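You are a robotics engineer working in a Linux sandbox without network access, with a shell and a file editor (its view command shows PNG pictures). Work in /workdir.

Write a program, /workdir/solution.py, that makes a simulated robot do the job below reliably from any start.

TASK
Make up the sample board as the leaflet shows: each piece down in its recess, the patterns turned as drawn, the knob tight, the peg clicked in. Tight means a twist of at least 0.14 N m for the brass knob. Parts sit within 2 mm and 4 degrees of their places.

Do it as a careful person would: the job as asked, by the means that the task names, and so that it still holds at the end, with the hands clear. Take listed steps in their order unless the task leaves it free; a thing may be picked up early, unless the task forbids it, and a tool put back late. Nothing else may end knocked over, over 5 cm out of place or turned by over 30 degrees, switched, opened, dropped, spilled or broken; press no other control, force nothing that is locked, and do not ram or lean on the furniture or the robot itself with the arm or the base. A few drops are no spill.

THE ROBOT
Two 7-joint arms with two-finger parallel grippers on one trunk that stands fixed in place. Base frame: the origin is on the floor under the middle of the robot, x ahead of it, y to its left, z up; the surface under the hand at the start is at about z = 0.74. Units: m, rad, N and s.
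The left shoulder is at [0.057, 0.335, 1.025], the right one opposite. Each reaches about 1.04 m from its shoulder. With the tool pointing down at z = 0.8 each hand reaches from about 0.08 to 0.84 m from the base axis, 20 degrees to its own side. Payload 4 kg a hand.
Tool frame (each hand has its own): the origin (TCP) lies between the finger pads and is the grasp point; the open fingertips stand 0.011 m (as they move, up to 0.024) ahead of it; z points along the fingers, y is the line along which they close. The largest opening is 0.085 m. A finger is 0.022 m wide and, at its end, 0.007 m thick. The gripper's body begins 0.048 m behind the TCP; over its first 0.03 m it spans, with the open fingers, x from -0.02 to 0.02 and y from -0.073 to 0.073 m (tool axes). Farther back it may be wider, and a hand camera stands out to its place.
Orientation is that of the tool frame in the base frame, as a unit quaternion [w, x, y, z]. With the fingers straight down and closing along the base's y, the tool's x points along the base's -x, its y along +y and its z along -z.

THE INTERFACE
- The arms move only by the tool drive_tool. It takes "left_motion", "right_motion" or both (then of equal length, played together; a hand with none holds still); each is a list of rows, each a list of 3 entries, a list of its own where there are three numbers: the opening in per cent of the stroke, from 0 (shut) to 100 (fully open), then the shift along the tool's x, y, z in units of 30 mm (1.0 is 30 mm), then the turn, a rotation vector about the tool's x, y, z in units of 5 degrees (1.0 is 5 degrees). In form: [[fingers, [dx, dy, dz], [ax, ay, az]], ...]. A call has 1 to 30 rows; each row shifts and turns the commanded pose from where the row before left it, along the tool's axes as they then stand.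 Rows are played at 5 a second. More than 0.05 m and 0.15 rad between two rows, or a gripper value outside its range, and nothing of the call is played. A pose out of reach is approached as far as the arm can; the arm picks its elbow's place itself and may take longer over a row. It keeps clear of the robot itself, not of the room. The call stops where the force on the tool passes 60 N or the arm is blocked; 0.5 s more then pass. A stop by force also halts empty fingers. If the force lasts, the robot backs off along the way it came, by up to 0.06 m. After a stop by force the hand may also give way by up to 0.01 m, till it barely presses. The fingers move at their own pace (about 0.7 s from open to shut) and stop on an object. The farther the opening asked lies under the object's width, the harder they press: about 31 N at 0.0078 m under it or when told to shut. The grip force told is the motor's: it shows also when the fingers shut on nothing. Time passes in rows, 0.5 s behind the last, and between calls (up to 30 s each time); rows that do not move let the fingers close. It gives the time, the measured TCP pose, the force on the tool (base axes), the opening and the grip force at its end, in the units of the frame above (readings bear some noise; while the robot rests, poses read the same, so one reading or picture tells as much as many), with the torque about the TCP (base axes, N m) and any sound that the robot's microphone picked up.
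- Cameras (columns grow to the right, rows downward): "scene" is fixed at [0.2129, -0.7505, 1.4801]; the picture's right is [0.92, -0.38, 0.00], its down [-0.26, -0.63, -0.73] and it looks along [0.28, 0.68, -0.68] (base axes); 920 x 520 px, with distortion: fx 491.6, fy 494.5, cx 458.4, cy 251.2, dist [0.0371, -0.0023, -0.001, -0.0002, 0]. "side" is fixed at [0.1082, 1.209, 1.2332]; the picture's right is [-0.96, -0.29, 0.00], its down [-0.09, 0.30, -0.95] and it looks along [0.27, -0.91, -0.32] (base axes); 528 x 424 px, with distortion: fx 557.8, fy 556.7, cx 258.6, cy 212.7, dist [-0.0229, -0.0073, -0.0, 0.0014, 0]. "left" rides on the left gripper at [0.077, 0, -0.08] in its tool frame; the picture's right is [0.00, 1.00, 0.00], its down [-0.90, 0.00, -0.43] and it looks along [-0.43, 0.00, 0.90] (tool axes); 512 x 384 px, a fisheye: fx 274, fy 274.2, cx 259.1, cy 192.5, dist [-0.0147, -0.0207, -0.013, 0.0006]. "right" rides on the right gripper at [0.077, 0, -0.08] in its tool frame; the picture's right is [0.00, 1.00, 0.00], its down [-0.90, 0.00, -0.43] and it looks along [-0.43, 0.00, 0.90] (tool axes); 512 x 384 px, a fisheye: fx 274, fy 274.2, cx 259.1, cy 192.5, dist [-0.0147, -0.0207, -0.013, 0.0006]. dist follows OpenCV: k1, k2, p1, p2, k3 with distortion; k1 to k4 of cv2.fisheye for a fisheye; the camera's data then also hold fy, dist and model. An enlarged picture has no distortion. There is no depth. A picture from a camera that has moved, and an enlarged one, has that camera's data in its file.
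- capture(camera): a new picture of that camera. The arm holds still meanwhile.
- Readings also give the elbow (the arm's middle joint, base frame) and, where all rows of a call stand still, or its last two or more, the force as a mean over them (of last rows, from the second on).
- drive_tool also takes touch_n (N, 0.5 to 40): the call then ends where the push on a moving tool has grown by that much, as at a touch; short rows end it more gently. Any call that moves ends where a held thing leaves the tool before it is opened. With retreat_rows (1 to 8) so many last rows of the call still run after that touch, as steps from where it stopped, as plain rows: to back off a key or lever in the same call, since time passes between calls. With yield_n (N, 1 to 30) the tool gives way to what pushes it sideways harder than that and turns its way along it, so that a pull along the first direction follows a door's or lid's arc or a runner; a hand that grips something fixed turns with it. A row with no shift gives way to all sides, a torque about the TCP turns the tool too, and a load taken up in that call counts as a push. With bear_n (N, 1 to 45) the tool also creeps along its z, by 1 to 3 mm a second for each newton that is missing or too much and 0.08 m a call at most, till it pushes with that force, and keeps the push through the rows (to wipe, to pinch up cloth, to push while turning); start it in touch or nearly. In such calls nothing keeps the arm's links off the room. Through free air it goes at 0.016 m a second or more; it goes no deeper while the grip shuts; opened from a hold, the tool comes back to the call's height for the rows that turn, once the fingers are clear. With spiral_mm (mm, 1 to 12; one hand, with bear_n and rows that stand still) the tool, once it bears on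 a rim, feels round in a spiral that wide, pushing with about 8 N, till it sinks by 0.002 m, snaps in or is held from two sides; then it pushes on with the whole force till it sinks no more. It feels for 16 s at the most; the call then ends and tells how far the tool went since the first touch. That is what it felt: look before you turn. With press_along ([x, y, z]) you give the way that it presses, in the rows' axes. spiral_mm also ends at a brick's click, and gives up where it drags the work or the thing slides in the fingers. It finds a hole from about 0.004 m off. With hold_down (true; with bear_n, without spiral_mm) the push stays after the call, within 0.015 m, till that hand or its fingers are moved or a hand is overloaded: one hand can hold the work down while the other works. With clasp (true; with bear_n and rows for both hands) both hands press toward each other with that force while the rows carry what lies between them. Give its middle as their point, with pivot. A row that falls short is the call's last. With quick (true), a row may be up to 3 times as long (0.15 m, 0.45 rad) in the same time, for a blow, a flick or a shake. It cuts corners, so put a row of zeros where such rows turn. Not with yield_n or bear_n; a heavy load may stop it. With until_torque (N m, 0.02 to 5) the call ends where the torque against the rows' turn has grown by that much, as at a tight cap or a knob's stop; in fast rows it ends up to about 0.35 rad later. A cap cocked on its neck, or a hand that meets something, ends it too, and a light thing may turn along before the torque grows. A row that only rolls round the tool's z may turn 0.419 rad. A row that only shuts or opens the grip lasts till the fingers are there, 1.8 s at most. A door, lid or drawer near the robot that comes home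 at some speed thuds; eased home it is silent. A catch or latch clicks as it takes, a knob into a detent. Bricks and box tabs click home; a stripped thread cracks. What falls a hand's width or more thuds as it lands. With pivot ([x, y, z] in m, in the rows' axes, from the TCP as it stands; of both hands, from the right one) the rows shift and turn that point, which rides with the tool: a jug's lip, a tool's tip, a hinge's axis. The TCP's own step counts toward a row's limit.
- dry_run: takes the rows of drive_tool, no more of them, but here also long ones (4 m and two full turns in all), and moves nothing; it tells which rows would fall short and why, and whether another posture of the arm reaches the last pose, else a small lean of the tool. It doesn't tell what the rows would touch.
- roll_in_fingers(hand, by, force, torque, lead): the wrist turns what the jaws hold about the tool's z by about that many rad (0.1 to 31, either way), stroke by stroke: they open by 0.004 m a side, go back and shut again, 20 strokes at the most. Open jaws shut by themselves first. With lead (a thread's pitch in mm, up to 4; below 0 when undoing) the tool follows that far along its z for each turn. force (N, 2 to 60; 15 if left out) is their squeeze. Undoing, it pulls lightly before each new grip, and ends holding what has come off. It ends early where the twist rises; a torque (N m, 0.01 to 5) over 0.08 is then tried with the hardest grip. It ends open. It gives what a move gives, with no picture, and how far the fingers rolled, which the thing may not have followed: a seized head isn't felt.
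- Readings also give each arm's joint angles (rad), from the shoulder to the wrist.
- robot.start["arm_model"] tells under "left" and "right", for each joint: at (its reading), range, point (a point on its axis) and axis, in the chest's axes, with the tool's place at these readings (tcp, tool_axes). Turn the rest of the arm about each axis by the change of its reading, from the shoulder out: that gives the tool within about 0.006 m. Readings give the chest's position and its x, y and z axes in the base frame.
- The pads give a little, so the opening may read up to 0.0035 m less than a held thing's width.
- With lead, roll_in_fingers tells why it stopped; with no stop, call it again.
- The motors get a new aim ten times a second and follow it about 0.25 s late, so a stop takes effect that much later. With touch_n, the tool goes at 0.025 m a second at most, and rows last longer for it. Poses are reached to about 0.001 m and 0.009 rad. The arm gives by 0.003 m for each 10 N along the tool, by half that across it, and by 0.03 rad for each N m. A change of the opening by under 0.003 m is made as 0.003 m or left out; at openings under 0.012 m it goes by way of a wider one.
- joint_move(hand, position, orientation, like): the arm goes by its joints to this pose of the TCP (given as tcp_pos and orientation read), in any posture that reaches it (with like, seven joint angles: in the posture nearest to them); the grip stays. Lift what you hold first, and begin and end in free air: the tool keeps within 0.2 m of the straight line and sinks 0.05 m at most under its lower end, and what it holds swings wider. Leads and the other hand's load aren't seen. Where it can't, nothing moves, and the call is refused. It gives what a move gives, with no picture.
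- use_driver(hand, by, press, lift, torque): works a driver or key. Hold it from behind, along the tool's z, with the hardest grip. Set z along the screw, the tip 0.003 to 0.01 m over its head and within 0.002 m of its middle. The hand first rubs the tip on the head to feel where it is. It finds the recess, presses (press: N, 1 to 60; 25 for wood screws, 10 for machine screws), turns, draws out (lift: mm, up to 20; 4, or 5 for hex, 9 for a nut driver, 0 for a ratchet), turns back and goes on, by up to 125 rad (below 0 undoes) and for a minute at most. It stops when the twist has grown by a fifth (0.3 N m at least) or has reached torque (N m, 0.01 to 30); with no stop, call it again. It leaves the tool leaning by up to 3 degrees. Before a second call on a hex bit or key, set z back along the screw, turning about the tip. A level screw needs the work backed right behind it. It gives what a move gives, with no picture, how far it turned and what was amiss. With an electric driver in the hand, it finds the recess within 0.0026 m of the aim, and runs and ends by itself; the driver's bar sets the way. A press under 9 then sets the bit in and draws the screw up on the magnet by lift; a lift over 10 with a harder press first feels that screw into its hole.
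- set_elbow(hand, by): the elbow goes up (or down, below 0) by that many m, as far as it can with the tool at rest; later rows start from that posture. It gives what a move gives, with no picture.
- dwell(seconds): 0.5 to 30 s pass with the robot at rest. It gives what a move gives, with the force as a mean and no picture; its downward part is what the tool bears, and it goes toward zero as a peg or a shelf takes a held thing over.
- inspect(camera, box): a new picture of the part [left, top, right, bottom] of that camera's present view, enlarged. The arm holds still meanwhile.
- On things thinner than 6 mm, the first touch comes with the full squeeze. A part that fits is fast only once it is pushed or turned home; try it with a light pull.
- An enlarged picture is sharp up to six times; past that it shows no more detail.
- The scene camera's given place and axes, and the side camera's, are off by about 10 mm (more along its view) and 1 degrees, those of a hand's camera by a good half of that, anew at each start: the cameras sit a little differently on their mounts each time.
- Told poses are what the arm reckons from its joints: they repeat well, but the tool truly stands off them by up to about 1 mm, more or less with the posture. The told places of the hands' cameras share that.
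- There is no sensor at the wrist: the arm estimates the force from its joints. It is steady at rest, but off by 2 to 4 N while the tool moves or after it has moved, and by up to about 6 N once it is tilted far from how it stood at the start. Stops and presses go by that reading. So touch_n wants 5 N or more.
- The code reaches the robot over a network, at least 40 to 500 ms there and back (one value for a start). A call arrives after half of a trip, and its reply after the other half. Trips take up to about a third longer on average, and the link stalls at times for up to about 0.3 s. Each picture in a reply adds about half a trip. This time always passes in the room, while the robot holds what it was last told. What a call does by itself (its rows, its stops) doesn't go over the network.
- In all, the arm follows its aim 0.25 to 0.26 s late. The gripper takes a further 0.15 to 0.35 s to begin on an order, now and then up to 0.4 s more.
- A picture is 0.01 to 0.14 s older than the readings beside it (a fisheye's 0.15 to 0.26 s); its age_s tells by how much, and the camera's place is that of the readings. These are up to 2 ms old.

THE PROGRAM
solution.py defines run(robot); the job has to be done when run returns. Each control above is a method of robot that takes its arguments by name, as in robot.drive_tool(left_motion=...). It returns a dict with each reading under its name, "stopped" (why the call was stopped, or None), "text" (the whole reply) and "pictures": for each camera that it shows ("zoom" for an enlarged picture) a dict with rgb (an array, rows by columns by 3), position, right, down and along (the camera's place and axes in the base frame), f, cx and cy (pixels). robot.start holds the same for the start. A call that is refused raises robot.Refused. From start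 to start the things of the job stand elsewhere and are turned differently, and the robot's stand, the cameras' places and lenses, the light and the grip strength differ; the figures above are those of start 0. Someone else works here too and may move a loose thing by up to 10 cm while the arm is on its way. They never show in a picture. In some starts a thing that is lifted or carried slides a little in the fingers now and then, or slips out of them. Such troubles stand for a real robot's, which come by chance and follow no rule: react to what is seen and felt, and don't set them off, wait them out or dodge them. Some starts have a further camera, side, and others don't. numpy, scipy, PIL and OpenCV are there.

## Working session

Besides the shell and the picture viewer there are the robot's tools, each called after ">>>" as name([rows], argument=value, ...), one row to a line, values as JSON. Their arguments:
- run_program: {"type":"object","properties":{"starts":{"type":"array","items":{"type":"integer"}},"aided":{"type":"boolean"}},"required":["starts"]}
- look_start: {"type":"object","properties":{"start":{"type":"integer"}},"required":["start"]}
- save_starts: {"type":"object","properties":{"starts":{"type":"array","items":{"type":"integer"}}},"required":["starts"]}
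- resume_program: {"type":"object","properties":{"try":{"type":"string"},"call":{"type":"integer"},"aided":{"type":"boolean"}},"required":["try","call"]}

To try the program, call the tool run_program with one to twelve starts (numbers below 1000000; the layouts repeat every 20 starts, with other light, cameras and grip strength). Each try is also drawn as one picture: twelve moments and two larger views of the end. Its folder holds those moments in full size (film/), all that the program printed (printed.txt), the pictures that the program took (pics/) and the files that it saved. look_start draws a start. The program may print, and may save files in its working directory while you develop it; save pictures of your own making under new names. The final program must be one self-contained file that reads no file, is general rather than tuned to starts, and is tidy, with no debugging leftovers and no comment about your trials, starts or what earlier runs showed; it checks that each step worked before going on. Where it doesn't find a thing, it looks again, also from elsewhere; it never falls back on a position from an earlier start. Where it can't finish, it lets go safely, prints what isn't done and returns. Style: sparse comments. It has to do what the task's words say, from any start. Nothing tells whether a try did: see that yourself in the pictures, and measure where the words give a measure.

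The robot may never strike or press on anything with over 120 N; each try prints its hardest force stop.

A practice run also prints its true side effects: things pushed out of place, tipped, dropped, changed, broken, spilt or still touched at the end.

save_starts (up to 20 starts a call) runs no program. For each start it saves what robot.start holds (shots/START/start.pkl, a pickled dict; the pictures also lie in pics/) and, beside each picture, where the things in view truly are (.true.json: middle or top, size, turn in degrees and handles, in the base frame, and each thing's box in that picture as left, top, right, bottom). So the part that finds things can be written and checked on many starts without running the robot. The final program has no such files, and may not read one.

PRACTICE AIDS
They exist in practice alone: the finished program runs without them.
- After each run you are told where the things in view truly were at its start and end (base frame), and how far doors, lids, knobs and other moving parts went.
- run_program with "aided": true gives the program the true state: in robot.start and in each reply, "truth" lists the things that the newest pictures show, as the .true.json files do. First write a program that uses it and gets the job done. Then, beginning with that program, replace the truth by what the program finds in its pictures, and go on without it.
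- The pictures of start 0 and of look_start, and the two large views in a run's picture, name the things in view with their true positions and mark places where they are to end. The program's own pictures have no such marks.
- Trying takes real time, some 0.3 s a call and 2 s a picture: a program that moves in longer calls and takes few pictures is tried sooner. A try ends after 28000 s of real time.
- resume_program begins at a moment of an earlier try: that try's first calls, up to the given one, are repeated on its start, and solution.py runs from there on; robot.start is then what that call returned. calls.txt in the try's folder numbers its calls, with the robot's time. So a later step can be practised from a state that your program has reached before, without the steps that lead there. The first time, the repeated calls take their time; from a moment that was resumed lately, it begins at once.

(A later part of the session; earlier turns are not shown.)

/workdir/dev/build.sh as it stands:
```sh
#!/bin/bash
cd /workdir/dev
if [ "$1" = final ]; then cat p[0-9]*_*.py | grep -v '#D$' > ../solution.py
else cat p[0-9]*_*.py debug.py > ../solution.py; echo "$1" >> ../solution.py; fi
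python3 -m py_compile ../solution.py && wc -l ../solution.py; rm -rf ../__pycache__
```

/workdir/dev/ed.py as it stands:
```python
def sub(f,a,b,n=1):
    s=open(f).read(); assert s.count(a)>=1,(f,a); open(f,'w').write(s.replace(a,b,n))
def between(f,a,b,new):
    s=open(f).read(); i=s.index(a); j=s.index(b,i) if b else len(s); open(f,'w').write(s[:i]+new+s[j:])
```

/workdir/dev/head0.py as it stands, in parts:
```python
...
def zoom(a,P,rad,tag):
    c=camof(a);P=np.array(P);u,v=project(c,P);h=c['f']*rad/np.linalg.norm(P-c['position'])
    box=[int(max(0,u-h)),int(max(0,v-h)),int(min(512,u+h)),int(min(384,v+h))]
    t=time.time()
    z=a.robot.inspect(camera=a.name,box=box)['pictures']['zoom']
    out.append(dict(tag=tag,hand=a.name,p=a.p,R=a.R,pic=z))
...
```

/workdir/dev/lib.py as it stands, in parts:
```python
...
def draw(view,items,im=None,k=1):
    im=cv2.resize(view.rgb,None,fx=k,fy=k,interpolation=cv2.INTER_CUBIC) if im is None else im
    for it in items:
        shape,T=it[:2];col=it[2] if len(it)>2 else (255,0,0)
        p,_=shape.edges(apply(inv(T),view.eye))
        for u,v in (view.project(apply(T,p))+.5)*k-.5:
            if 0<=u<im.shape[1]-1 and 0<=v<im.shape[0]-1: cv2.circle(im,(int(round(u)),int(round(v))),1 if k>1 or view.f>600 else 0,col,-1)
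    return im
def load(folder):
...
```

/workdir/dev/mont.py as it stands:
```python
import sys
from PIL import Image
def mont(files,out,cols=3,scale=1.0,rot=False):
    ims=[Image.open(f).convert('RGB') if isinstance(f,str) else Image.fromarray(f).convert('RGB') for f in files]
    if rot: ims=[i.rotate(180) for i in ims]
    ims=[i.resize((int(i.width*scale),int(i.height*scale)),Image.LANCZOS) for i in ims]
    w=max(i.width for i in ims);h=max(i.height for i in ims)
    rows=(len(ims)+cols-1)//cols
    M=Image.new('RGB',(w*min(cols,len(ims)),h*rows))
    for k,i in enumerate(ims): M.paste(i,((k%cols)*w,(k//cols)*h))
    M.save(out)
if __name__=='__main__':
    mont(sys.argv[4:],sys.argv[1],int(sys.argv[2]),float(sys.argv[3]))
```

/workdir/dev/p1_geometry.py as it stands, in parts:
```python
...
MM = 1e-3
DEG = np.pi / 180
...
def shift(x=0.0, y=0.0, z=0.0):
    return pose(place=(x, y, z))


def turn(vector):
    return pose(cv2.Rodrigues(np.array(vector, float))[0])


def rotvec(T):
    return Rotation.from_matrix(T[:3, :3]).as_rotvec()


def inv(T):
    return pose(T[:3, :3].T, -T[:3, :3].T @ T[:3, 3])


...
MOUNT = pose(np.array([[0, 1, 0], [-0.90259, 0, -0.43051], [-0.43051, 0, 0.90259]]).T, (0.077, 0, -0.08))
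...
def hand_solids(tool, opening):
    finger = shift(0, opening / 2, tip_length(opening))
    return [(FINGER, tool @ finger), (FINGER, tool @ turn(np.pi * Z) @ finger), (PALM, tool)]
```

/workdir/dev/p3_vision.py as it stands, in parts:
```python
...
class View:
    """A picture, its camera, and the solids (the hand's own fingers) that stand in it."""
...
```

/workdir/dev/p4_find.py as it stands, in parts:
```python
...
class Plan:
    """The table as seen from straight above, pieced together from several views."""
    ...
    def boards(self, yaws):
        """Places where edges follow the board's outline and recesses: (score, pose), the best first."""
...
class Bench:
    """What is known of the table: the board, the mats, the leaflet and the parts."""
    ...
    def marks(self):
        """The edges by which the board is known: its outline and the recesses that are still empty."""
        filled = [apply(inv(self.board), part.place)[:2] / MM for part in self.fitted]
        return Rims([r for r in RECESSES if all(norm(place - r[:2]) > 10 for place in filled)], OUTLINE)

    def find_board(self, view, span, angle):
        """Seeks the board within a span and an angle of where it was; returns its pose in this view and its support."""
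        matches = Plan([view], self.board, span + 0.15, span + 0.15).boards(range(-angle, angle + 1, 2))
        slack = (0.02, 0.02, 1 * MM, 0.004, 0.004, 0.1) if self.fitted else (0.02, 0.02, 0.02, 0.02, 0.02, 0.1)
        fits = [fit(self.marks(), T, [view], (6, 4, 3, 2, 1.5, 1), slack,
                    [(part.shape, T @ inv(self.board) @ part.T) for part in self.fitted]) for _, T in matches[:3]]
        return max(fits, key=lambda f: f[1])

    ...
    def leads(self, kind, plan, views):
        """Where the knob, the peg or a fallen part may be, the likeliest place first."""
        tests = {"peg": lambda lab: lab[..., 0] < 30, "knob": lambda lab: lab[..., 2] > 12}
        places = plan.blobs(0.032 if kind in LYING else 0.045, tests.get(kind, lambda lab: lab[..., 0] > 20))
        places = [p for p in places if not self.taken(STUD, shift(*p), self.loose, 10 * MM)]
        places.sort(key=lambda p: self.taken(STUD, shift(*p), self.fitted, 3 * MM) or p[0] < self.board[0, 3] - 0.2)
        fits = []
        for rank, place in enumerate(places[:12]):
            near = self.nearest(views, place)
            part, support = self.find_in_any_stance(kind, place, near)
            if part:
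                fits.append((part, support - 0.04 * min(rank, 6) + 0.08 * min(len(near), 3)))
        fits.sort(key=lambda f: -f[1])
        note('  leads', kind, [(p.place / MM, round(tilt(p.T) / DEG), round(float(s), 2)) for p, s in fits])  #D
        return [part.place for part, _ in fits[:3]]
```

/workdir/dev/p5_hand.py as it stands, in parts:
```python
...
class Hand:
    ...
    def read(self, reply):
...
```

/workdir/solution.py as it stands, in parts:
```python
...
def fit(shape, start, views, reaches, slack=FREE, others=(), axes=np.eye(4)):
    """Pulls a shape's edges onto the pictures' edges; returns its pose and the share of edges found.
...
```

View /tmp/a.png

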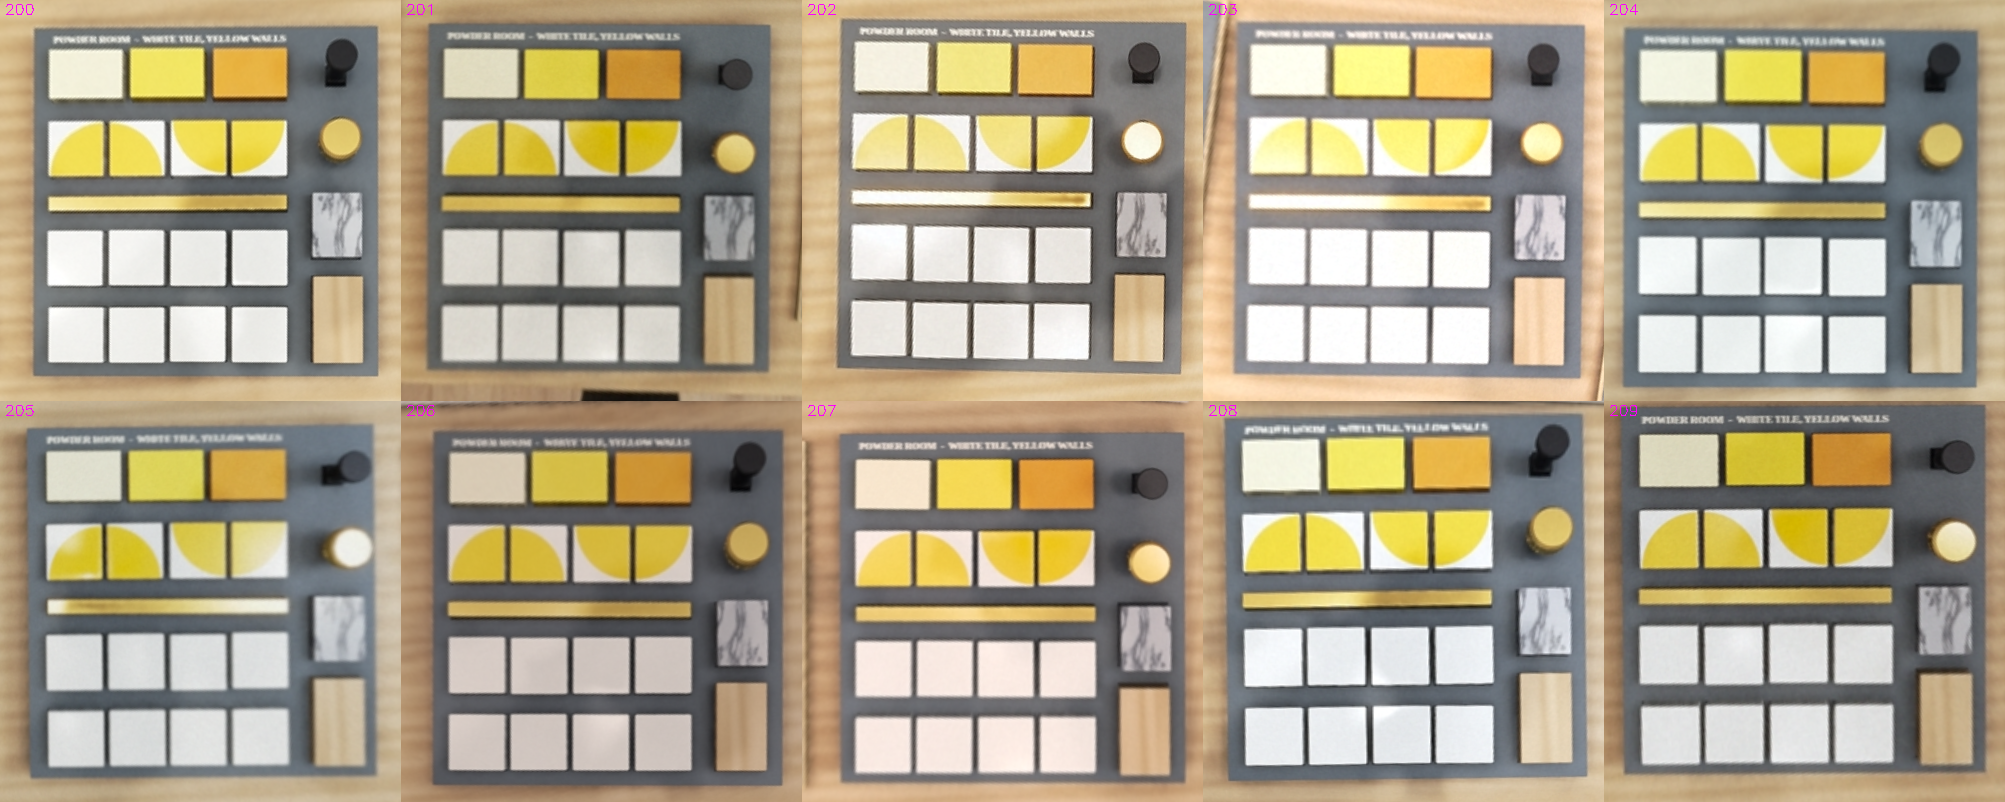

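>>> run_program(starts=[210,211,212,213,214,215,216,217,218,219])

```text
start 210: the program ran to its end; ended at 913 s after 368 calls; force stops 0; side effects: none; picture: runs/030_start210/film.png
truly, at the start (base frame, m): sample board middle [0.423, -0.104, 0.755], turned -87.0 degrees; white tile middle [0.47, 0.246, 0.755], turned -171.0 degrees; white tile middle [0.456, -0.344, 0.755], turned -92.0 degrees; white tile middle [0.317, 0.09, 0.755], turned 94.0 degrees; white tile middle [0.497, -0.54, 0.755], turned 92.0 degrees; white tile middle [0.374, 0.198, 0.755], turned 6.0 degrees; white tile middle [0.296, -0.508, 0.755], turned 10.0 degrees; white tile middle [0.386, 0.309, 0.755], turned 177.0 degrees; white tile middle [0.388, -0.568, 0.753], turned 167.0 degrees; brass trim middle [0.537, 0.199, 0.755], turned -91.0 degrees; patterned tile middle [0.285, 0.167, 0.755], turned -156.0 degrees; patterned tile middle [0.266, -0.317, 0.752], turned -135.0 degrees; patterned tile middle [0.386, 0.115, 0.755], turned -91.0 degrees; patterned tile middle [0.449, -0.433, 0.755], turned -134.0 degrees; cream paint sample middle [0.516, -0.301, 0.755], turned 88.0 degrees; yellow paint sample middle [0.474, 0.154, 0.755], turned -144.0 degrees
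truly, at the end (base frame, m): sample board middle [0.423, -0.104, 0.755], turned -87.0 degrees; white tile middle [0.31, -0.055, 0.76], turned -177.0 degrees; white tile middle [0.375, -0.101, 0.76], turned -87.0 degrees; white tile middle [0.308, -0.004, 0.76], turned 93.0 degrees; white tile middle [0.372, -0.051, 0.76], turned -177.0 degrees; white tile middle [0.312, -0.104, 0.76], turned 3.0 degrees; white tile middle [0.315, -0.154, 0.76], turned 93.0 degrees; white tile middle [0.377, -0.151, 0.76], turned 93.0 degrees; white tile middle [0.369, -0.001, 0.76], turned -87.0 degrees; brass trim middle [0.419, -0.074, 0.76], turned -87.0 degrees; patterned tile middle [0.465, -0.096, 0.76], turned 93.0 degrees; patterned tile middle [0.459, 0.004, 0.76], turned 3.0 degrees; patterned tile middle [0.462, -0.046, 0.76], turned -87.0 degrees; patterned tile middle [0.468, -0.146, 0.76], turned -177.0 degrees; cream paint sample middle [0.521, -0.001, 0.76], turned 93.0 degrees; yellow paint sample middle [0.524, -0.068, 0.76], turned -87.0 degrees
The sample board is made up.

start 211: the program ran to its end; ended at 980 s after 469 calls; force stops 0; side effects: none; picture: runs/030_start211/film.png
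truly, at the start (base frame, m): sample board middle [0.566, -0.062, 0.755], turned -89.0 degrees; white tile middle [0.425, 0.397, 0.752], turned 178.0 degrees; white tile middle [0.441, -0.409, 0.755], turned -112.0 degrees; white tile middle [0.472, 0.128, 0.755], turned -42.0 degrees; white tile middle [0.47, -0.267, 0.755], turned -48.0 degrees; white tile middle [0.469, 0.232, 0.755], turned 68.0 degrees; white tile middle [0.542, -0.291, 0.755], turned -90.0 degrees; white tile middle [0.552, 0.324, 0.755], turned -47.0 degrees; white tile middle [0.427, -0.522, 0.753], turned -63.0 degrees; brass trim middle [0.693, 0.253, 0.755], turned -90.0 degrees; patterned tile middle [0.651, 0.272, 0.755], turned 93.0 degrees; patterned tile middle [0.682, -0.256, 0.755], turned -158.0 degrees; patterned tile middle [0.563, 0.236, 0.755], turned -29.0 degrees; patterned tile middle [0.619, -0.522, 0.752], turned -69.0 degrees; cream paint sample middle [0.617, -0.29, 0.755], turned -90.0 degrees; yellow paint sample middle [0.618, 0.149, 0.755], turned -104.0 degrees
truly, at the end (base frame, m): sample board middle [0.566, -0.062, 0.755], turned -89.0 degrees; white tile middle [0.518, -0.007, 0.76], turned 91.0 degrees; white tile middle [0.455, -0.008, 0.76], turned -90.0 degrees; white tile middle [0.519, -0.107, 0.76], turned -89.0 degrees; white tile middle [0.456, -0.059, 0.76], turned 1.0 degrees; white tile middle [0.517, 0.042, 0.76], turned 90.0 degrees; white tile middle [0.456, -0.107, 0.76], turned -89.0 degrees; white tile middle [0.455, 0.042, 0.76], turned -89.0 degrees; white tile middle [0.518, -0.057, 0.76], turned 1.0 degrees; brass trim middle [0.563, -0.031, 0.76], turned -89.0 degrees; patterned tile middle [0.608, -0.056, 0.76], turned 91.0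 degrees; patterned tile middle [0.609, -0.106, 0.76], turned -179.0 degrees; patterned tile middle [0.608, -0.006, 0.76], turned -89.0 degrees; patterned tile middle [0.607, 0.043, 0.76], turned 1.0 degrees; cream paint sample middle [0.668, 0.037, 0.76], turned -89.0 degrees; yellow paint sample middle [0.668, -0.03, 0.76], turned -89.0 degrees
Setback: the white tile slipped out of the fingers
Setback: the right hand was held up on its way
The sample board is made up.

start 212: the program ran to its end; ended at 943 s after 356 calls; force stops 0; side effects: none; picture: runs/030_start212/film.png
truly, at the start (base frame, m): sample board middle [0.466, -0.076, 0.755], turned -90.0 degrees; white tile middle [0.606, 0.18, 0.755], turned 101.0 degrees; white tile middle [0.593, -0.379, 0.755], turned 88.0 degrees; white tile middle [0.352, 0.147, 0.755], turned -120.0 degrees; white tile middle [0.361, -0.469, 0.755], turned 20.0 degrees; white tile middle [0.45, 0.226, 0.755], turned -86.0 degrees; white tile middle [0.443, -0.288, 0.755], turned -90.0 degrees; white tile middle [0.46, 0.355, 0.755], turned 106.0 degrees; white tile middle [0.473, -0.444, 0.755], turned -153.0 degrees; brass trim middle [0.606, 0.319, 0.755], turned 119.0 degrees; patterned tile middle [0.332, 0.22, 0.754], turned 5.0 degrees; patterned tile middle [0.316, -0.28, 0.752], turned -20.0 degrees; patterned tile middle [0.343, 0.306, 0.755], turned -88.0 degrees; patterned tile middle [0.443, -0.373, 0.755], turned -90.0 degrees; cream paint sample middle [0.35, -0.375, 0.755], turned -9.0 degrees; yellow paint sample middle [0.454, 0.158, 0.755], turned 174.0 degrees
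truly, at the end (base frame, m): sample board middle [0.466, -0.075, 0.755], turned -90.0 degrees; white tile middle [0.357, 0.03, 0.76], turned 89.0 degrees; white tile middle [0.356, -0.02, 0.76], turned -180.0 degrees; white tile middle [0.418, -0.121, 0.76], turned -180.0 degrees; white tile middle [0.356, -0.12, 0.76], turned 90.0 degrees; white tile middle [0.419, 0.029, 0.76], turned -90.0 degrees; white tile middle [0.418, -0.071, 0.76], turned -90.0 degrees; white tile middle [0.418, -0.021, 0.76], turned 90.0 degrees; white tile middle [0.356, -0.07, 0.76], turned -90.0 degrees; brass trim middle [0.464, -0.046, 0.76], turned 90.0 degrees; patterned tile middle [0.508, -0.071, 0.76], turned 90.0 degrees; patterned tile middle [0.509, -0.121, 0.76], turned -180.0 degrees; patterned tile middle [0.508, 0.03, 0.76], turned 0.0 degrees; patterned tile middle [0.509, -0.02, 0.76], turned -90.0 degrees; cream paint sample middle [0.57, 0.021, 0.76], turned 90.0 degrees; yellow paint sample middle [0.569, -0.046, 0.76], turned 90.0 degrees
Setback: the white tile slipped out of the fingers
The sample board is made up.

start 213: the program ran to its end; ended at 919 s after 419 calls; force stops 0; side effects: none; picture: runs/030_start213/film.png
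truly, at the start (base frame, m): sample board middle [0.488, 0.04, 0.755], turned -90.0 degrees; white tile middle [0.447, 0.426, 0.755], turned 153.0 degrees; white tile middle [0.388, -0.296, 0.755], turned 104.0 degrees; white tile middle [0.312, 0.25, 0.752], turned -140.0 degrees; white tile middle [0.365, -0.412, 0.755], turned 160.0 degrees; white tile middle [0.538, 0.3, 0.755], turned 31.0 degrees; white tile middle [0.419, -0.197, 0.755], turned -87.0 degrees; white tile middle [0.422, 0.259, 0.755], turned -170.0 degrees; white tile middle [0.427, -0.367, 0.755], turned -87.0 degrees; brass trim middle [0.533, 0.361, 0.755], turned -173.0 degrees; patterned tile middle [0.356, 0.328, 0.755], turned 70.0 degrees; patterned tile middle [0.344, -0.201, 0.755], turned -87.0 degrees; patterned tile middle [0.527, 0.225, 0.755], turned -80.0 degrees; patterned tile middle [0.58, -0.232, 0.755], turned 96.0 degrees; cream paint sample middle [0.583, -0.149, 0.755], turned -18.0 degrees; yellow paint sample middle [0.386, 0.503, 0.751], turned -8.0 degrees
truly, at the end (base frame, m): sample board middle [0.488, 0.04, 0.755], turned -90.0 degrees; white tile middle [0.379, 0.045, 0.76], turned 90.0 degrees; white tile middle [0.441, 0.045, 0.76], turned -180.0 degrees; white tile middle [0.378, 0.144, 0.76], turned -180.0 degrees; white tile middle [0.441, 0.095, 0.76], turned -180.0 degrees; white tile middle [0.378, 0.095, 0.76], turned 0.0 degrees; white tile middle [0.378, -0.005, 0.76], turned -90.0 degrees; white tile middle [0.44, 0.145, 0.76], turned -180.0 degrees; white tile middle [0.441, -0.006, 0.76], turned 0.0 degrees; brass trim middle [0.485, 0.07, 0.76], turned 90.0 degrees; patterned tile middle [0.53, 0.145, 0.76], turned 0.0 degrees; patterned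 tile middle [0.53, -0.005, 0.76], turned 180.0 degrees; patterned tile middle [0.53, 0.094, 0.76], turned -90.0 degrees; patterned tile middle [0.53, 0.044, 0.76], turned 90.0 degrees; cream paint sample middle [0.592, 0.137, 0.76], turned 90.0 degrees; yellow paint sample middle [0.591, 0.07, 0.76], turned -90.0 degrees
The sample board is made up.

start 214: the program ran to its end; ended at 899 s after 393 calls; force stops 0; side effects: none; picture: runs/030_start214/film.png
truly, at the start (base frame, m): sample board middle [0.538, 0.04, 0.755], turned -90.0 degrees; white tile middle [0.562, 0.504, 0.754], turned -177.0 degrees; white tile middle [0.39, -0.274, 0.755], turned 24.0 degrees; white tile middle [0.384, 0.272, 0.753], turned 104.0 degrees; white tile middle [0.415, -0.351, 0.755], turned 104.0 degrees; white tile middle [0.496, 0.356, 0.755], turned -82.0 degrees; white tile middle [0.487, -0.207, 0.755], turned -89.0 degrees; white tile middle [0.396, 0.411, 0.755], turned -19.0 degrees; white tile middle [0.488, -0.409, 0.755], turned 83.0 degrees; brass trim middle [0.64, 0.401, 0.755], turned 101.0 degrees; patterned tile middle [0.421, 0.346, 0.755], turned -82.0 degrees; patterned tile middle [0.412, -0.209, 0.755], turned -89.0 degrees; patterned tile middle [0.507, 0.272, 0.755], turned -82.0 degrees; patterned tile middle [0.567, -0.276, 0.755], turned -96.0 degrees; cream paint sample middle [0.624, -0.169, 0.755], turned -160.0 degrees; yellow paint sample middle [0.626, 0.234, 0.754], turned -172.0 degrees
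truly, at the end (base frame, m): sample board middle [0.452, 0.004, 0.755], turned -90.0 degrees; white tile middle [0.404, 0.009, 0.76], turned 89.0 degrees; white tile middle [0.342, 0.06, 0.76], turned 89.0 degrees; white tile middle [0.343, 0.109, 0.76], turned 0.0 degrees; white tile middle [0.404, -0.04, 0.76], turned 180.0 degrees; white tile middle [0.405, 0.109, 0.76], turned -90.0 degrees; white tile middle [0.342, -0.041, 0.76], turned -90.0 degrees; white tile middle [0.403, 0.059, 0.76], turned -90.0 degrees; white tile middle [0.342, 0.01, 0.76], turned 180.0 degrees; brass trim middle [0.449, 0.034, 0.76], turned 90.0 degrees; patterned tile middle [0.493, -0.042, 0.76], turned 180.0 degrees; patterned tile middle [0.494, 0.009, 0.76], turned 89.0 degrees; patterned tile middle [0.493, 0.059, 0.76], turned -91.0 degrees; patterned tile middle [0.495, 0.109, 0.76], turned 0.0 degrees; cream paint sample middle [0.555, 0.1, 0.76], turned -90.0 degrees; yellow paint sample middle [0.554, 0.034, 0.76], turned -90.0 degrees
Setback: the board has been moved
Setback: the marble sample is not down in its place
The sample board is made up.

start 215: the program ran to its end; ended at 945 s after 412 calls; force stops 0; side effects: none; picture: runs/030_start215/film.png
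truly, at the start (base frame, m): sample board middle [0.488, -0.06, 0.755], turned -90.0 degrees; white tile middle [0.324, 0.369, 0.755], turned 84.0 degrees; white tile middle [0.448, -0.515, 0.752], turned -70.0 degrees; white tile middle [0.323, 0.129, 0.755], turned 72.0 degrees; white tile middle [0.447, -0.333, 0.755], turned 147.0 degrees; white tile middle [0.434, 0.239, 0.755], turned -61.0 degrees; white tile middle [0.422, -0.257, 0.755], turned -96.0 degrees; white tile middle [0.408, 0.376, 0.755], turned 78.0 degrees; white tile middle [0.624, -0.49, 0.755], turned 180.0 degrees; brass trim middle [0.583, 0.203, 0.755], turned 72.0 degrees; patterned tile middle [0.346, 0.257, 0.755], turned -90.0 degrees; patterned tile middle [0.315, -0.248, 0.753], turned -57.0 degrees; patterned tile middle [0.43, 0.153, 0.755], turned -132.0 degrees; patterned tile middle [0.441, -0.433, 0.755], turned -160.0 degrees; cream paint sample middle [0.512, -0.282, 0.755], turned -89.0 degrees; yellow paint sample middle [0.501, 0.173, 0.755], turned -90.0 degrees
truly, at the end (base frame, m): sample board middle [0.488, -0.06, 0.755], turned -90.0 degrees; white tile middle [0.44, -0.005, 0.76], turned 0.0 degrees; white tile middle [0.44, -0.055, 0.76], turned 0.0 degrees; white tile middle [0.378, -0.055, 0.76], turned 90.0 degrees; white tile middle [0.44, -0.106, 0.76], turned 180.0 degrees; white tile middle [0.379, 0.045, 0.76], turned -90.0 degrees; white tile middle [0.378, -0.005, 0.76], turned -90.0 degrees; white tile middle [0.441, 0.045, 0.76], turned 0.0 degrees; white tile middle [0.378, -0.105, 0.76], turned -90.0 degrees; brass trim middle [0.485, -0.03, 0.76], turned 90.0 degrees; patterned tile middle [0.53, 0.045, 0.76], turned 0.0 degrees; patterned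 tile middle [0.53, -0.055, 0.76], turned 90.0 degrees; patterned tile middle [0.53, -0.006, 0.76], turned -90.0 degrees; patterned tile middle [0.531, -0.105, 0.76], turned 180.0 degrees; cream paint sample middle [0.591, 0.037, 0.76], turned -90.0 degrees; yellow paint sample middle [0.591, -0.031, 0.76], turned -90.0 degrees
Setback: the fingers did not get hold of the white tile
Setback: the white tile slipped out of the fingers
Setback: the orange sample slipped out of the fingers
The sample board is made up.

start 216: the program ran to its end; ended at 211 s after 110 calls; force stops 0; side effects: none; picture: runs/030_start216/film.png
truly, at the start (base frame, m): sample board middle [0.616, 0.05, 0.755], turned -93.0 degrees; white tile middle [0.483, 0.432, 0.755], turned 79.0 degrees; white tile middle [0.517, -0.297, 0.755], turned 112.0 degrees; white tile middle [0.477, 0.274, 0.754], turned 129.0 degrees; white tile middle [0.503, -0.211, 0.755], turned -85.0 degrees; white tile middle [0.6, 0.388, 0.755], turned 172.0 degrees; white tile middle [0.737, -0.265, 0.755], turned 175.0 degrees; white tile middle [0.591, 0.493, 0.755], turned -154.0 degrees; white tile middle [0.613, -0.401, 0.755], turned 138.0 degrees; brass trim middle [0.754, 0.44, 0.755], turned 160.0 degrees; patterned tile middle [0.519, 0.362, 0.755], turned -88.0 degrees; patterned tile middle [0.464, -0.145, 0.755], turned -21.0 degrees; patterned tile middle [0.597, 0.28, 0.755], turned -88.0 degrees; patterned tile middle [0.643, -0.326, 0.755], turned -76.0 degrees; cream paint sample middle [0.62, -0.166, 0.755], turned 38.0 degrees; yellow paint sample middle [0.658, 0.306, 0.755], turned -86.0 degrees
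truly, at the end (base frame, m): sample board middle [0.616, 0.05, 0.755], turned -93.0 degrees; white tile middle [0.483, 0.432, 0.755], turned 79.0 degrees; white tile middle [0.517, -0.297, 0.755], turned 112.0 degrees; white tile middle [0.477, 0.274, 0.754], turned 129.0 degrees; white tile middle [0.503, -0.211, 0.755], turned -85.0 degrees; white tile middle [0.6, 0.388, 0.755], turned 172.0 degrees; white tile middle [0.737, -0.265, 0.755], turned 175.0 degrees; white tile middle [0.591, 0.493, 0.755], turned -154.0 degrees; white tile middle [0.613, -0.401, 0.755], turned 138.0 degrees; brass trim middle [0.754, 0.44, 0.755], turned 160.0 degrees; patterned tile middle [0.519, 0.362, 0.755], turned -88.0 degrees; patterned tile middle [0.464, -0.145, 0.755], turned -21.0 degrees; patterned tile middle [0.597, 0.28, 0.755], turned -88.0 degrees; patterned tile middle [0.643, -0.326, 0.755], turned -76.0 degrees; cream paint sample middle [0.62, -0.166, 0.755], turned 38.0 degrees; yellow paint sample middle [0.658, 0.306, 0.755], turned -86.0 degrees
Setback: the board is not where it was
Setback: the board is not where it was
Setback: the board is not where it was
Setback: the board is not where it was
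Setback: the board is not where it was
Setback: the board is not where it was
Not done: 1 x trim, 8 x white tile, 1 x cream sample, 1 x yellow sample, 1 x orange sample, 4 x patterned tile, 1 x marble sample, 1 x wood sample, 1 x knob, 1 x peg.

start 217: the program ran to its end; ended at 999 s after 419 calls; force stops 0; side effects: none; picture: runs/030_start217/film.png
truly, at the start (base frame, m): sample board middle [0.438, -0.06, 0.755], turned -90.0 degrees; white tile middle [0.329, 0.396, 0.755], turned -65.0 degrees; white tile middle [0.564, -0.361, 0.755], turned -122.0 degrees; white tile middle [0.298, 0.16, 0.755], turned -124.0 degrees; white tile middle [0.281, -0.437, 0.755], turned 173.0 degrees; white tile middle [0.399, 0.253, 0.755], turned 25.0 degrees; white tile middle [0.399, -0.256, 0.755], turned -158.0 degrees; white tile middle [0.426, 0.38, 0.755], turned 103.0 degrees; white tile middle [0.411, -0.349, 0.755], turned 91.0 degrees; brass trim middle [0.558, 0.292, 0.755], turned 58.0 degrees; patterned tile middle [0.268, 0.292, 0.752], turned -173.0 degrees; patterned tile middle [0.318, -0.25, 0.755], turned -55.0 degrees; patterned tile middle [0.383, 0.186, 0.755], turned -98.0 degrees; patterned tile middle [0.576, -0.524, 0.751], turned 1.0 degrees; cream paint sample middle [0.54, -0.249, 0.755], turned -103.0 degrees; yellow paint sample middle [0.486, 0.142, 0.755], turned -61.0 degrees
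truly, at the end (base frame, m): sample board middle [0.373, -0.048, 0.755], turned -89.0 degrees; white tile middle [0.265, -0.096, 0.76], turned -179.0 degrees; white tile middle [0.325, -0.044, 0.76], turned -89.0 degrees; white tile middle [0.262, 0.004, 0.76], turned -89.0 degrees; white tile middle [0.327, -0.094, 0.76], turned -89.0 degrees; white tile middle [0.323, 0.055, 0.76], turned 2.0 degrees; white tile middle [0.324, 0.006, 0.76], turned -89.0 degrees; white tile middle [0.264, -0.046, 0.76], turned 2.0 degrees; white tile middle [0.26, 0.054, 0.76], turned -179.0 degrees; brass trim middle [0.369, -0.018, 0.76], turned 91.0 degrees; patterned tile middle [0.417, -0.093, 0.76], turned -178.0 degrees; patterned tile middle [0.413, 0.058, 0.76], turned 2.0 degrees; patterned tile middle [0.415, 0.008, 0.76], turned -88.0 degrees; patterned tile middle [0.415, -0.042, 0.76], turned 91.0 degrees; cream paint sample middle [0.474, 0.052, 0.76], turned -89.0 degrees; yellow paint sample middle [0.476, -0.015, 0.76], turned -88.0 degrees
Setback: the board has been moved
The sample board is made up.

start 218: the program ran to its end; ended at 954 s after 413 calls; force stops 0; side effects: none; picture: runs/030_start218/film.png
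truly, at the start (base frame, m): sample board middle [0.488, -0.01, 0.755], turned -90.0 degrees; white tile middle [0.36, 0.404, 0.755], turned 90.0 degrees; white tile middle [0.59, -0.465, 0.752], turned 100.0 degrees; white tile middle [0.327, 0.185, 0.755], turned 107.0 degrees; white tile middle [0.363, -0.468, 0.755], turned -114.0 degrees; white tile middle [0.444, 0.303, 0.755], turned -95.0 degrees; white tile middle [0.397, -0.22, 0.755], turned 119.0 degrees; white tile middle [0.515, 0.217, 0.755], turned 72.0 degrees; white tile middle [0.331, -0.348, 0.755], turned 164.0 degrees; brass trim middle [0.623, 0.257, 0.755], turned -85.0 degrees; patterned tile middle [0.527, 0.4, 0.755], turned -52.0 degrees; patterned tile middle [0.398, -0.313, 0.755], turned -164.0 degrees; patterned tile middle [0.441, 0.187, 0.755], turned -175.0 degrees; patterned tile middle [0.423, -0.386, 0.755], turned -67.0 degrees; cream paint sample middle [0.508, -0.211, 0.755], turned 13.0 degrees; yellow paint sample middle [0.38, 0.305, 0.755], turned -109.0 degrees
truly, at the end (base frame, m): sample board middle [0.488, -0.01, 0.755], turned -90.0 degrees; white tile middle [0.44, 0.045, 0.76], turned 0.0 degrees; white tile middle [0.378, -0.055, 0.76], turned 180.0 degrees; white tile middle [0.379, 0.045, 0.76], turned 90.0 degrees; white tile middle [0.44, -0.055, 0.76], turned -90.0 degrees; white tile middle [0.441, 0.095, 0.76], turned -90.0 degrees; white tile middle [0.378, -0.005, 0.76], turned 180.0 degrees; white tile middle [0.378, 0.094, 0.76], turned 90.0 degrees; white tile middle [0.441, -0.006, 0.76], turned -90.0 degrees; brass trim middle [0.486, 0.02, 0.76], turned -90.0 degrees; patterned tile middle [0.53, 0.045, 0.76], turned -90.0 degrees;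 patterned tile middle [0.531, -0.005, 0.76], turned 90.0 degrees; patterned tile middle [0.531, -0.055, 0.76], turned -180.0 degrees; patterned tile middle [0.53, 0.095, 0.76], turned 0.0 degrees; cream paint sample middle [0.592, 0.086, 0.76], turned 90.0 degrees; yellow paint sample middle [0.591, 0.02, 0.76], turned -90.0 degrees
Setback: the white tile slipped out of the fingers
Setback: the patterned tile slipped out of the fingers
The sample board is made up.

start 219: the program ran to its end; ended at 932 s after 408 calls; force stops 0; side effects: none; picture: runs/030_start219/film.png
truly, at the start (base frame, m): sample board middle [0.588, -0.01, 0.755], turned -90.0 degrees; white tile middle [0.414, 0.392, 0.752], turned -37.0 degrees; white tile middle [0.447, -0.313, 0.755], turned -115.0 degrees; white tile middle [0.447, 0.243, 0.755], turned -91.0 degrees; white tile middle [0.722, -0.463, 0.752], turned -134.0 degrees; white tile middle [0.706, 0.165, 0.754], turned 89.0 degrees; white tile middle [0.526, -0.212, 0.755], turned 88.0 degrees; white tile middle [0.491, 0.38, 0.755], turned 61.0 degrees; white tile middle [0.547, -0.428, 0.755], turned -69.0 degrees; brass trim middle [0.739, 0.358, 0.754], turned 121.0 degrees; patterned tile middle [0.468, 0.303, 0.755], turned -90.0 degrees; patterned tile middle [0.708, -0.349, 0.755], turned -16.0 degrees; patterned tile middle [0.527, 0.236, 0.755], turned 92.0 degrees; patterned tile middle [0.45, -0.229, 0.755], turned 3.0 degrees; cream paint sample middle [0.418, -0.43, 0.753], turned -13.0 degrees; yellow paint sample middle [0.619, 0.204, 0.755], turned 37.0 degrees
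truly, at the end (base frame, m): sample board middle [0.588, -0.01, 0.755], turned -90.0 degrees; white tile middle [0.54, 0.044, 0.76], turned -90.0 degrees; white tile middle [0.54, -0.055, 0.76], turned -90.0 degrees; white tile middle [0.479, 0.045, 0.76], turned -90.0 degrees; white tile middle [0.54, -0.005, 0.76], turned -90.0 degrees; white tile middle [0.54, 0.095, 0.76], turned 90.0 degrees; white tile middle [0.478, -0.056, 0.76], turned 90.0 degrees; white tile middle [0.479, 0.095, 0.76], turned 0.0 degrees; white tile middle [0.477, -0.006, 0.76], turned 0.0 degrees; brass trim middle [0.585, 0.019, 0.76], turned 90.0 degrees; patterned tile middle [0.63, 0.044, 0.76], turned -90.0 degrees; patterned tile middle [0.63, 0.095, 0.76], turned 0.0 degrees; patterned tile middle [0.63, -0.006, 0.76], turned 90.0 degrees; patterned tile middle [0.63, -0.055, 0.76], turned 180.0 degrees; cream paint sample middle [0.691, 0.086, 0.76], turned -90.0 degrees; yellow paint sample middle [0.691, 0.019, 0.76], turned 90.0 degrees
Setback: the patterned tile is no longer where it was
The sample board is made up.
```

```bash
cd /workdir/dev && export OMP_NUM_THREADS=1 OPENBLAS_NUM_THREADS=1 && cat >> lib.py <<'EOF'
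def raw(folder,opening=.085):
    out=[]
    for f in sorted(glob.glob(folder+'/pics/*zoom.png'),key=lambda f:int(f.split('/')[-1].split('_')[0])):
        c=json.load(open(f[:-3]+'json'));c['rgb']=cv2.imread(f)[...,::-1].copy();v=View(c);v.file=f
        v.tool=v.T@inv(MOUNT);v.blockers=hand_solids(v.tool,opening);out.append(v)
    return out
EOF
cat > t76.py <<'EOF'
exec(open('lib.py').read())
V=raw('/workdir/runs/030_start216');print(len(V))
b=Bench(shift(.616,.05,.759)@turn(-93*DEG*Z));ims=[]
for i,v in enumerate(V[:24]):
    T,s=b.find_board(v,.035,2)
    print(i,v.tool[:3,3],round(s,2),(T-b.board)[:3,3]/MM,rotvec(T@inv(b.board))/DEG)
    im=cv2.resize(draw(v,[(b.marks(),T,(0,255,0))]),(330,330),interpolation=cv2.INTER_AREA);cv2.putText(im,'%d %.2f'%(i,s),(4,14),0,.5,(255,0,255));ims.append(im)
cv2.imwrite('/tmp/a.png',np.vstack([np.hstack(ims[i:i+6]) for i in range(0,24,6)])[...,::-1])
EOF
python3 t76.py
```

```text
52
0 [ 0.47 -0.    1.05] 0.85 [ 9.46  6.97 -7.15] [ 0.54 -0.35 -0.21]
1 [0.53 0.02 0.89] 0.95 [ 6.84  6.97 -8.64] [ 0.69 -0.4  -0.24]
2 [0.64 0.13 0.89] 0.97 [-9.8   3.05 -9.56] [ 0.14  0.81 -0.27]
3 [0.53 0.13 0.89] 0.95 [ -4.81 -10.46  -8.87] [-0.74  0.2  -0.23]
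4 [0.64 0.02 0.89] 0.97 [ 9.27 -6.6  -9.69] [-0.3  -0.74 -0.24]
5 [0.69 0.29 1.02] 0.95 [  4.38  10.05 -13.  ] [ 0.67 -0.18 -0.22]
6 [0.62 0.29 1.02] 0.95 [  4.71  10.14 -13.01] [ 0.77 -0.17 -0.26]
7 [0.51 0.29 1.02] 0.95 [  4.68   9.4  -12.7 ] [ 0.62 -0.09 -0.28]
8 [0.51 0.47 1.02] 0.28 [-73.59  98.49   2.64] [ 0.01  0.06 -1.18]
9 [0.62 0.47 1.02] 0.25 [-62.47  95.01  -4.87] [ 0.05 -0.07  0.68]
10 [0.68 0.46 1.02] 0.28 [-2.78 96.52  3.97] [-0.02 -0.08  0.47]
11 [0.53 0.08 0.89] 0.38 [-17.85  -0.29  -1.69] [ 0.04  1.63 -0.35]
12 [ 0.64 -0.03  0.89] 0.32 [-0.04  7.99 -6.8 ] [ 0.37 -0.38  1.29]
13 [ 0.53 -0.03  0.89] 0.33 [ 11.74 -50.39   0.2 ] [0.34 0.13 0.02]
14 [0.61 0.06 0.89] 0.29 [  3.08 -15.93  -1.89] [-1.22  1.24  0.25]
15 [0.58 0.03 0.89] 0.38 [ 16.72 -10.81  -0.19] [ 0.32 -0.41 -0.19]
16 [0.53 0.03 0.89] 0.41 [  6.76 -43.41   2.51] [-0.2  -0.38  0.  ]
17 [0.58 0.   1.05] 0.49 [  3.47  -6.96 -13.02] [-1.52  0.83  0.33]
18 [0.53 0.08 0.89] 0.34 [-16.2   -0.78  -2.41] [-0.2   2.1  -0.57]
19 [ 0.64 -0.03  0.89] 0.35 [ 0.73  6.92 -6.95] [ 0.95 -0.42  0.7 ]
20 [ 0.53 -0.03  0.89] 0.31 [ 12.06 -50.43   0.38] [0.14 0.01 0.18]
21 [0.61 0.06 0.89] 0.31 [  3.36 -14.84  -3.38] [-1.39  0.59  0.33]
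22 [0.59 0.02 0.89] 0.35 [ 16.85 -11.2   -0.7 ] [ 0.44 -0.36 -0.21]
23 [0.53 0.02 0.89] 0.4 [  7.2  -43.86   2.47] [-0.13 -0.39  0.03]
```

View /tmp/a.png

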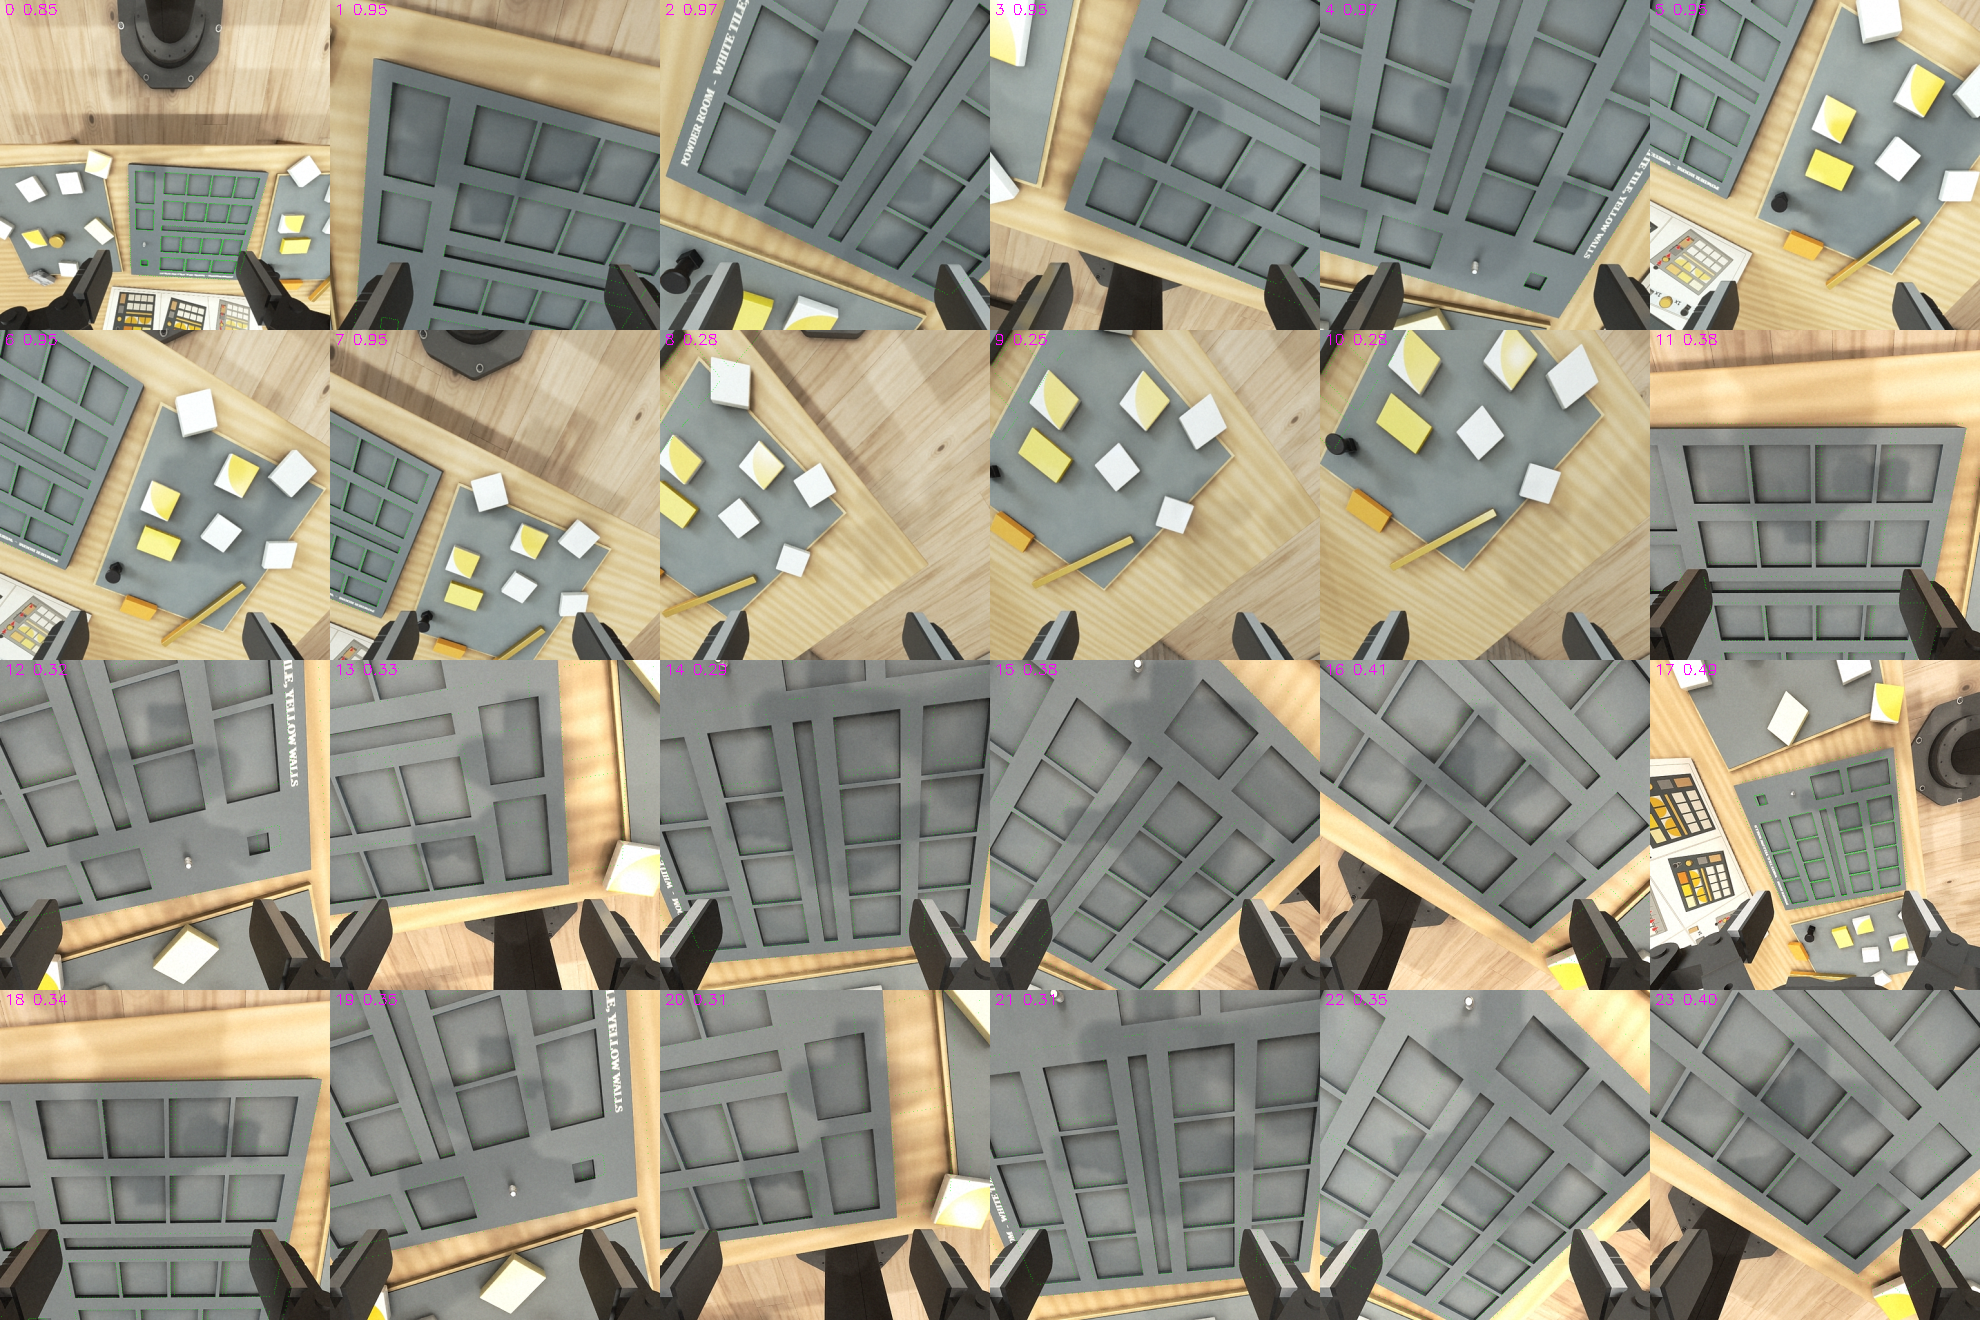

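```bash
cd /workdir/dev && export OMP_NUM_THREADS=1 OPENBLAS_NUM_THREADS=1 && cat > t77.py <<'EOF'
exec(open('lib.py').read())
V=raw('/workdir/runs/030_start216')
for i in (0,1,11,12,13,14,17):
    v=V[i];out=[];best=None;t=time.time()
    for dz in range(-40,21,5):
        b=Bench(shift(.616,.05,.759+dz*MM)@turn(-93*DEG*Z))
        T,s=b.find_board(v,.035,2);out.append(s)
        if s>=max(out): best=T
    print(i,np.array(out),(best[:3,3]-(.616,.05,.759))/MM,round((time.time()-t)/13,2))
t=time.time();b.find_board(V[17],.22,40);print(time.time()-t)
EOF
python3 t77.py; grep -h reconcile ../runs/0[12]*/notes.txt | sed 's/.*\] \[//; s/\]//' | awk '{print int($3)}' | sort -n | uniq -c | awk '{printf "%s:%s ", $2,$1}'
```

```text
0 [0.15 0.85 0.85 0.85 0.85 0.85 0.85 0.85 0.85 0.85 0.85 0.74 0.21] [ 9.51  6.96 -7.23] 0.13
1 [0.27 0.28 0.23 0.95 0.95 0.95 0.95 0.95 0.95 0.95 0.32 0.25 0.38] [ 6.85  6.97 -8.65] 0.13
11 [0.27 0.92 0.92 0.92 0.92 0.92 0.92 0.46 0.38 0.36 0.4  0.38 0.32] [ -0.99  -5.44 -19.96] 0.14
12 [0.96 0.96 0.96 0.96 0.96 0.96 0.96 0.96 0.32 0.31 0.38 0.3  0.39] [ -3.43   1.46 -19.5 ] 0.13
13 [0.28 0.97 0.97 0.97 0.97 0.97 0.97 0.97 0.33 0.33 0.39 0.4  0.43] [  2.83   2.64 -19.81] 0.13
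14 [0.26 0.95 0.95 0.95 0.95 0.95 0.95 0.35 0.29 0.35 0.36 0.43 0.37] [  4.86  -3.7  -19.55] 0.14
17 [0.86 0.86 0.86 0.86 0.86 0.86 0.86 0.86 0.49 0.25 0.25 0.22 0.25] [  4.23  -4.74 -19.65] 0.14
0.7828221321105957
-19:1 -14:10 -13:4 -12:5 -11:9 -9:7 -8:19 -7:18 -6:15 -5:17 -4:23 -3:26 -2:21 -1:19 0:32 1:14 2:20 3:11 4:8 5:9 6:11 7:4 10:8 12:3 13:3 14:2 15:10 
```

```bash
cd /workdir/dev && export OMP_NUM_THREADS=1 OPENBLAS_NUM_THREADS=1 && cp ../solution.py old/final_v1.py && python3 - <<'EOF'
from ed import *
sub('p4_find.py','''        matches = Plan([view], self.board, span + 0.15, span + 0.15).boards(range(-angle, angle + 1, 2))
''','')
sub('p4_find.py','''        fits = [fit(self.marks(), T, [view], (6, 4, 3, 2, 1.5, 1), slack,
                    [(part.shape, T @ inv(self.board) @ part.T) for part in self.fitted]) for _, T in matches[:3]]
''','''        fits = []
        # Until its mount is known, a camera may see the board well above or below where it is.
        for higher in (0,) if self.fitted else (0, -0.016, 0.016, -0.032, 0.032):
            plan = Plan([view], shift(z=higher) @ self.board, span + 0.15, span + 0.15)
            for _, T in plan.boards(range(-angle, angle + 1, 2))[:3]:
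                fitted = [(part.shape, T @ inv(self.board) @ part.T) for part in self.fitted]
                fits.append(fit(self.marks(), T, [view], (6, 4, 3, 2, 1.5, 1), slack, fitted))
            if any(support > 0.8 for _, support in fits):
                break
''')
EOF
python3 t76.py | sed -n 13,20p; ./build.sh ""
```

```text
11 [0.53 0.08 0.89] 0.92 [ -0.99  -5.44 -19.96] [ 0.19  0.15 -0.04]
12 [ 0.64 -0.03  0.89] 0.96 [ -3.43   1.46 -19.49] [ 0.18 -0.18  0.03]
13 [ 0.53 -0.03  0.89] 0.97 [  2.83   2.64 -19.81] [-0.16 -0.12  0.03]
14 [0.61 0.06 0.89] 0.95 [  4.86  -3.7  -19.55] [-0.2   0.16  0.03]
15 [0.58 0.03 0.89] 0.97 [  5.28  -0.15 -19.59] [-0.26 -0.02 -0.03]
16 [0.53 0.03 0.89] 0.98 [ -0.78   3.3  -19.1 ] [-0.   -0.28 -0.06]
17 [0.58 0.   1.05] 0.86 [  4.23  -4.74 -19.64] [-0.17  0.27  0.03]
18 [0.53 0.08 0.89] 0.94 [ -1.13  -5.46 -19.75] [ 0.17  0.14 -0.04]
1878 ../solution.py
```

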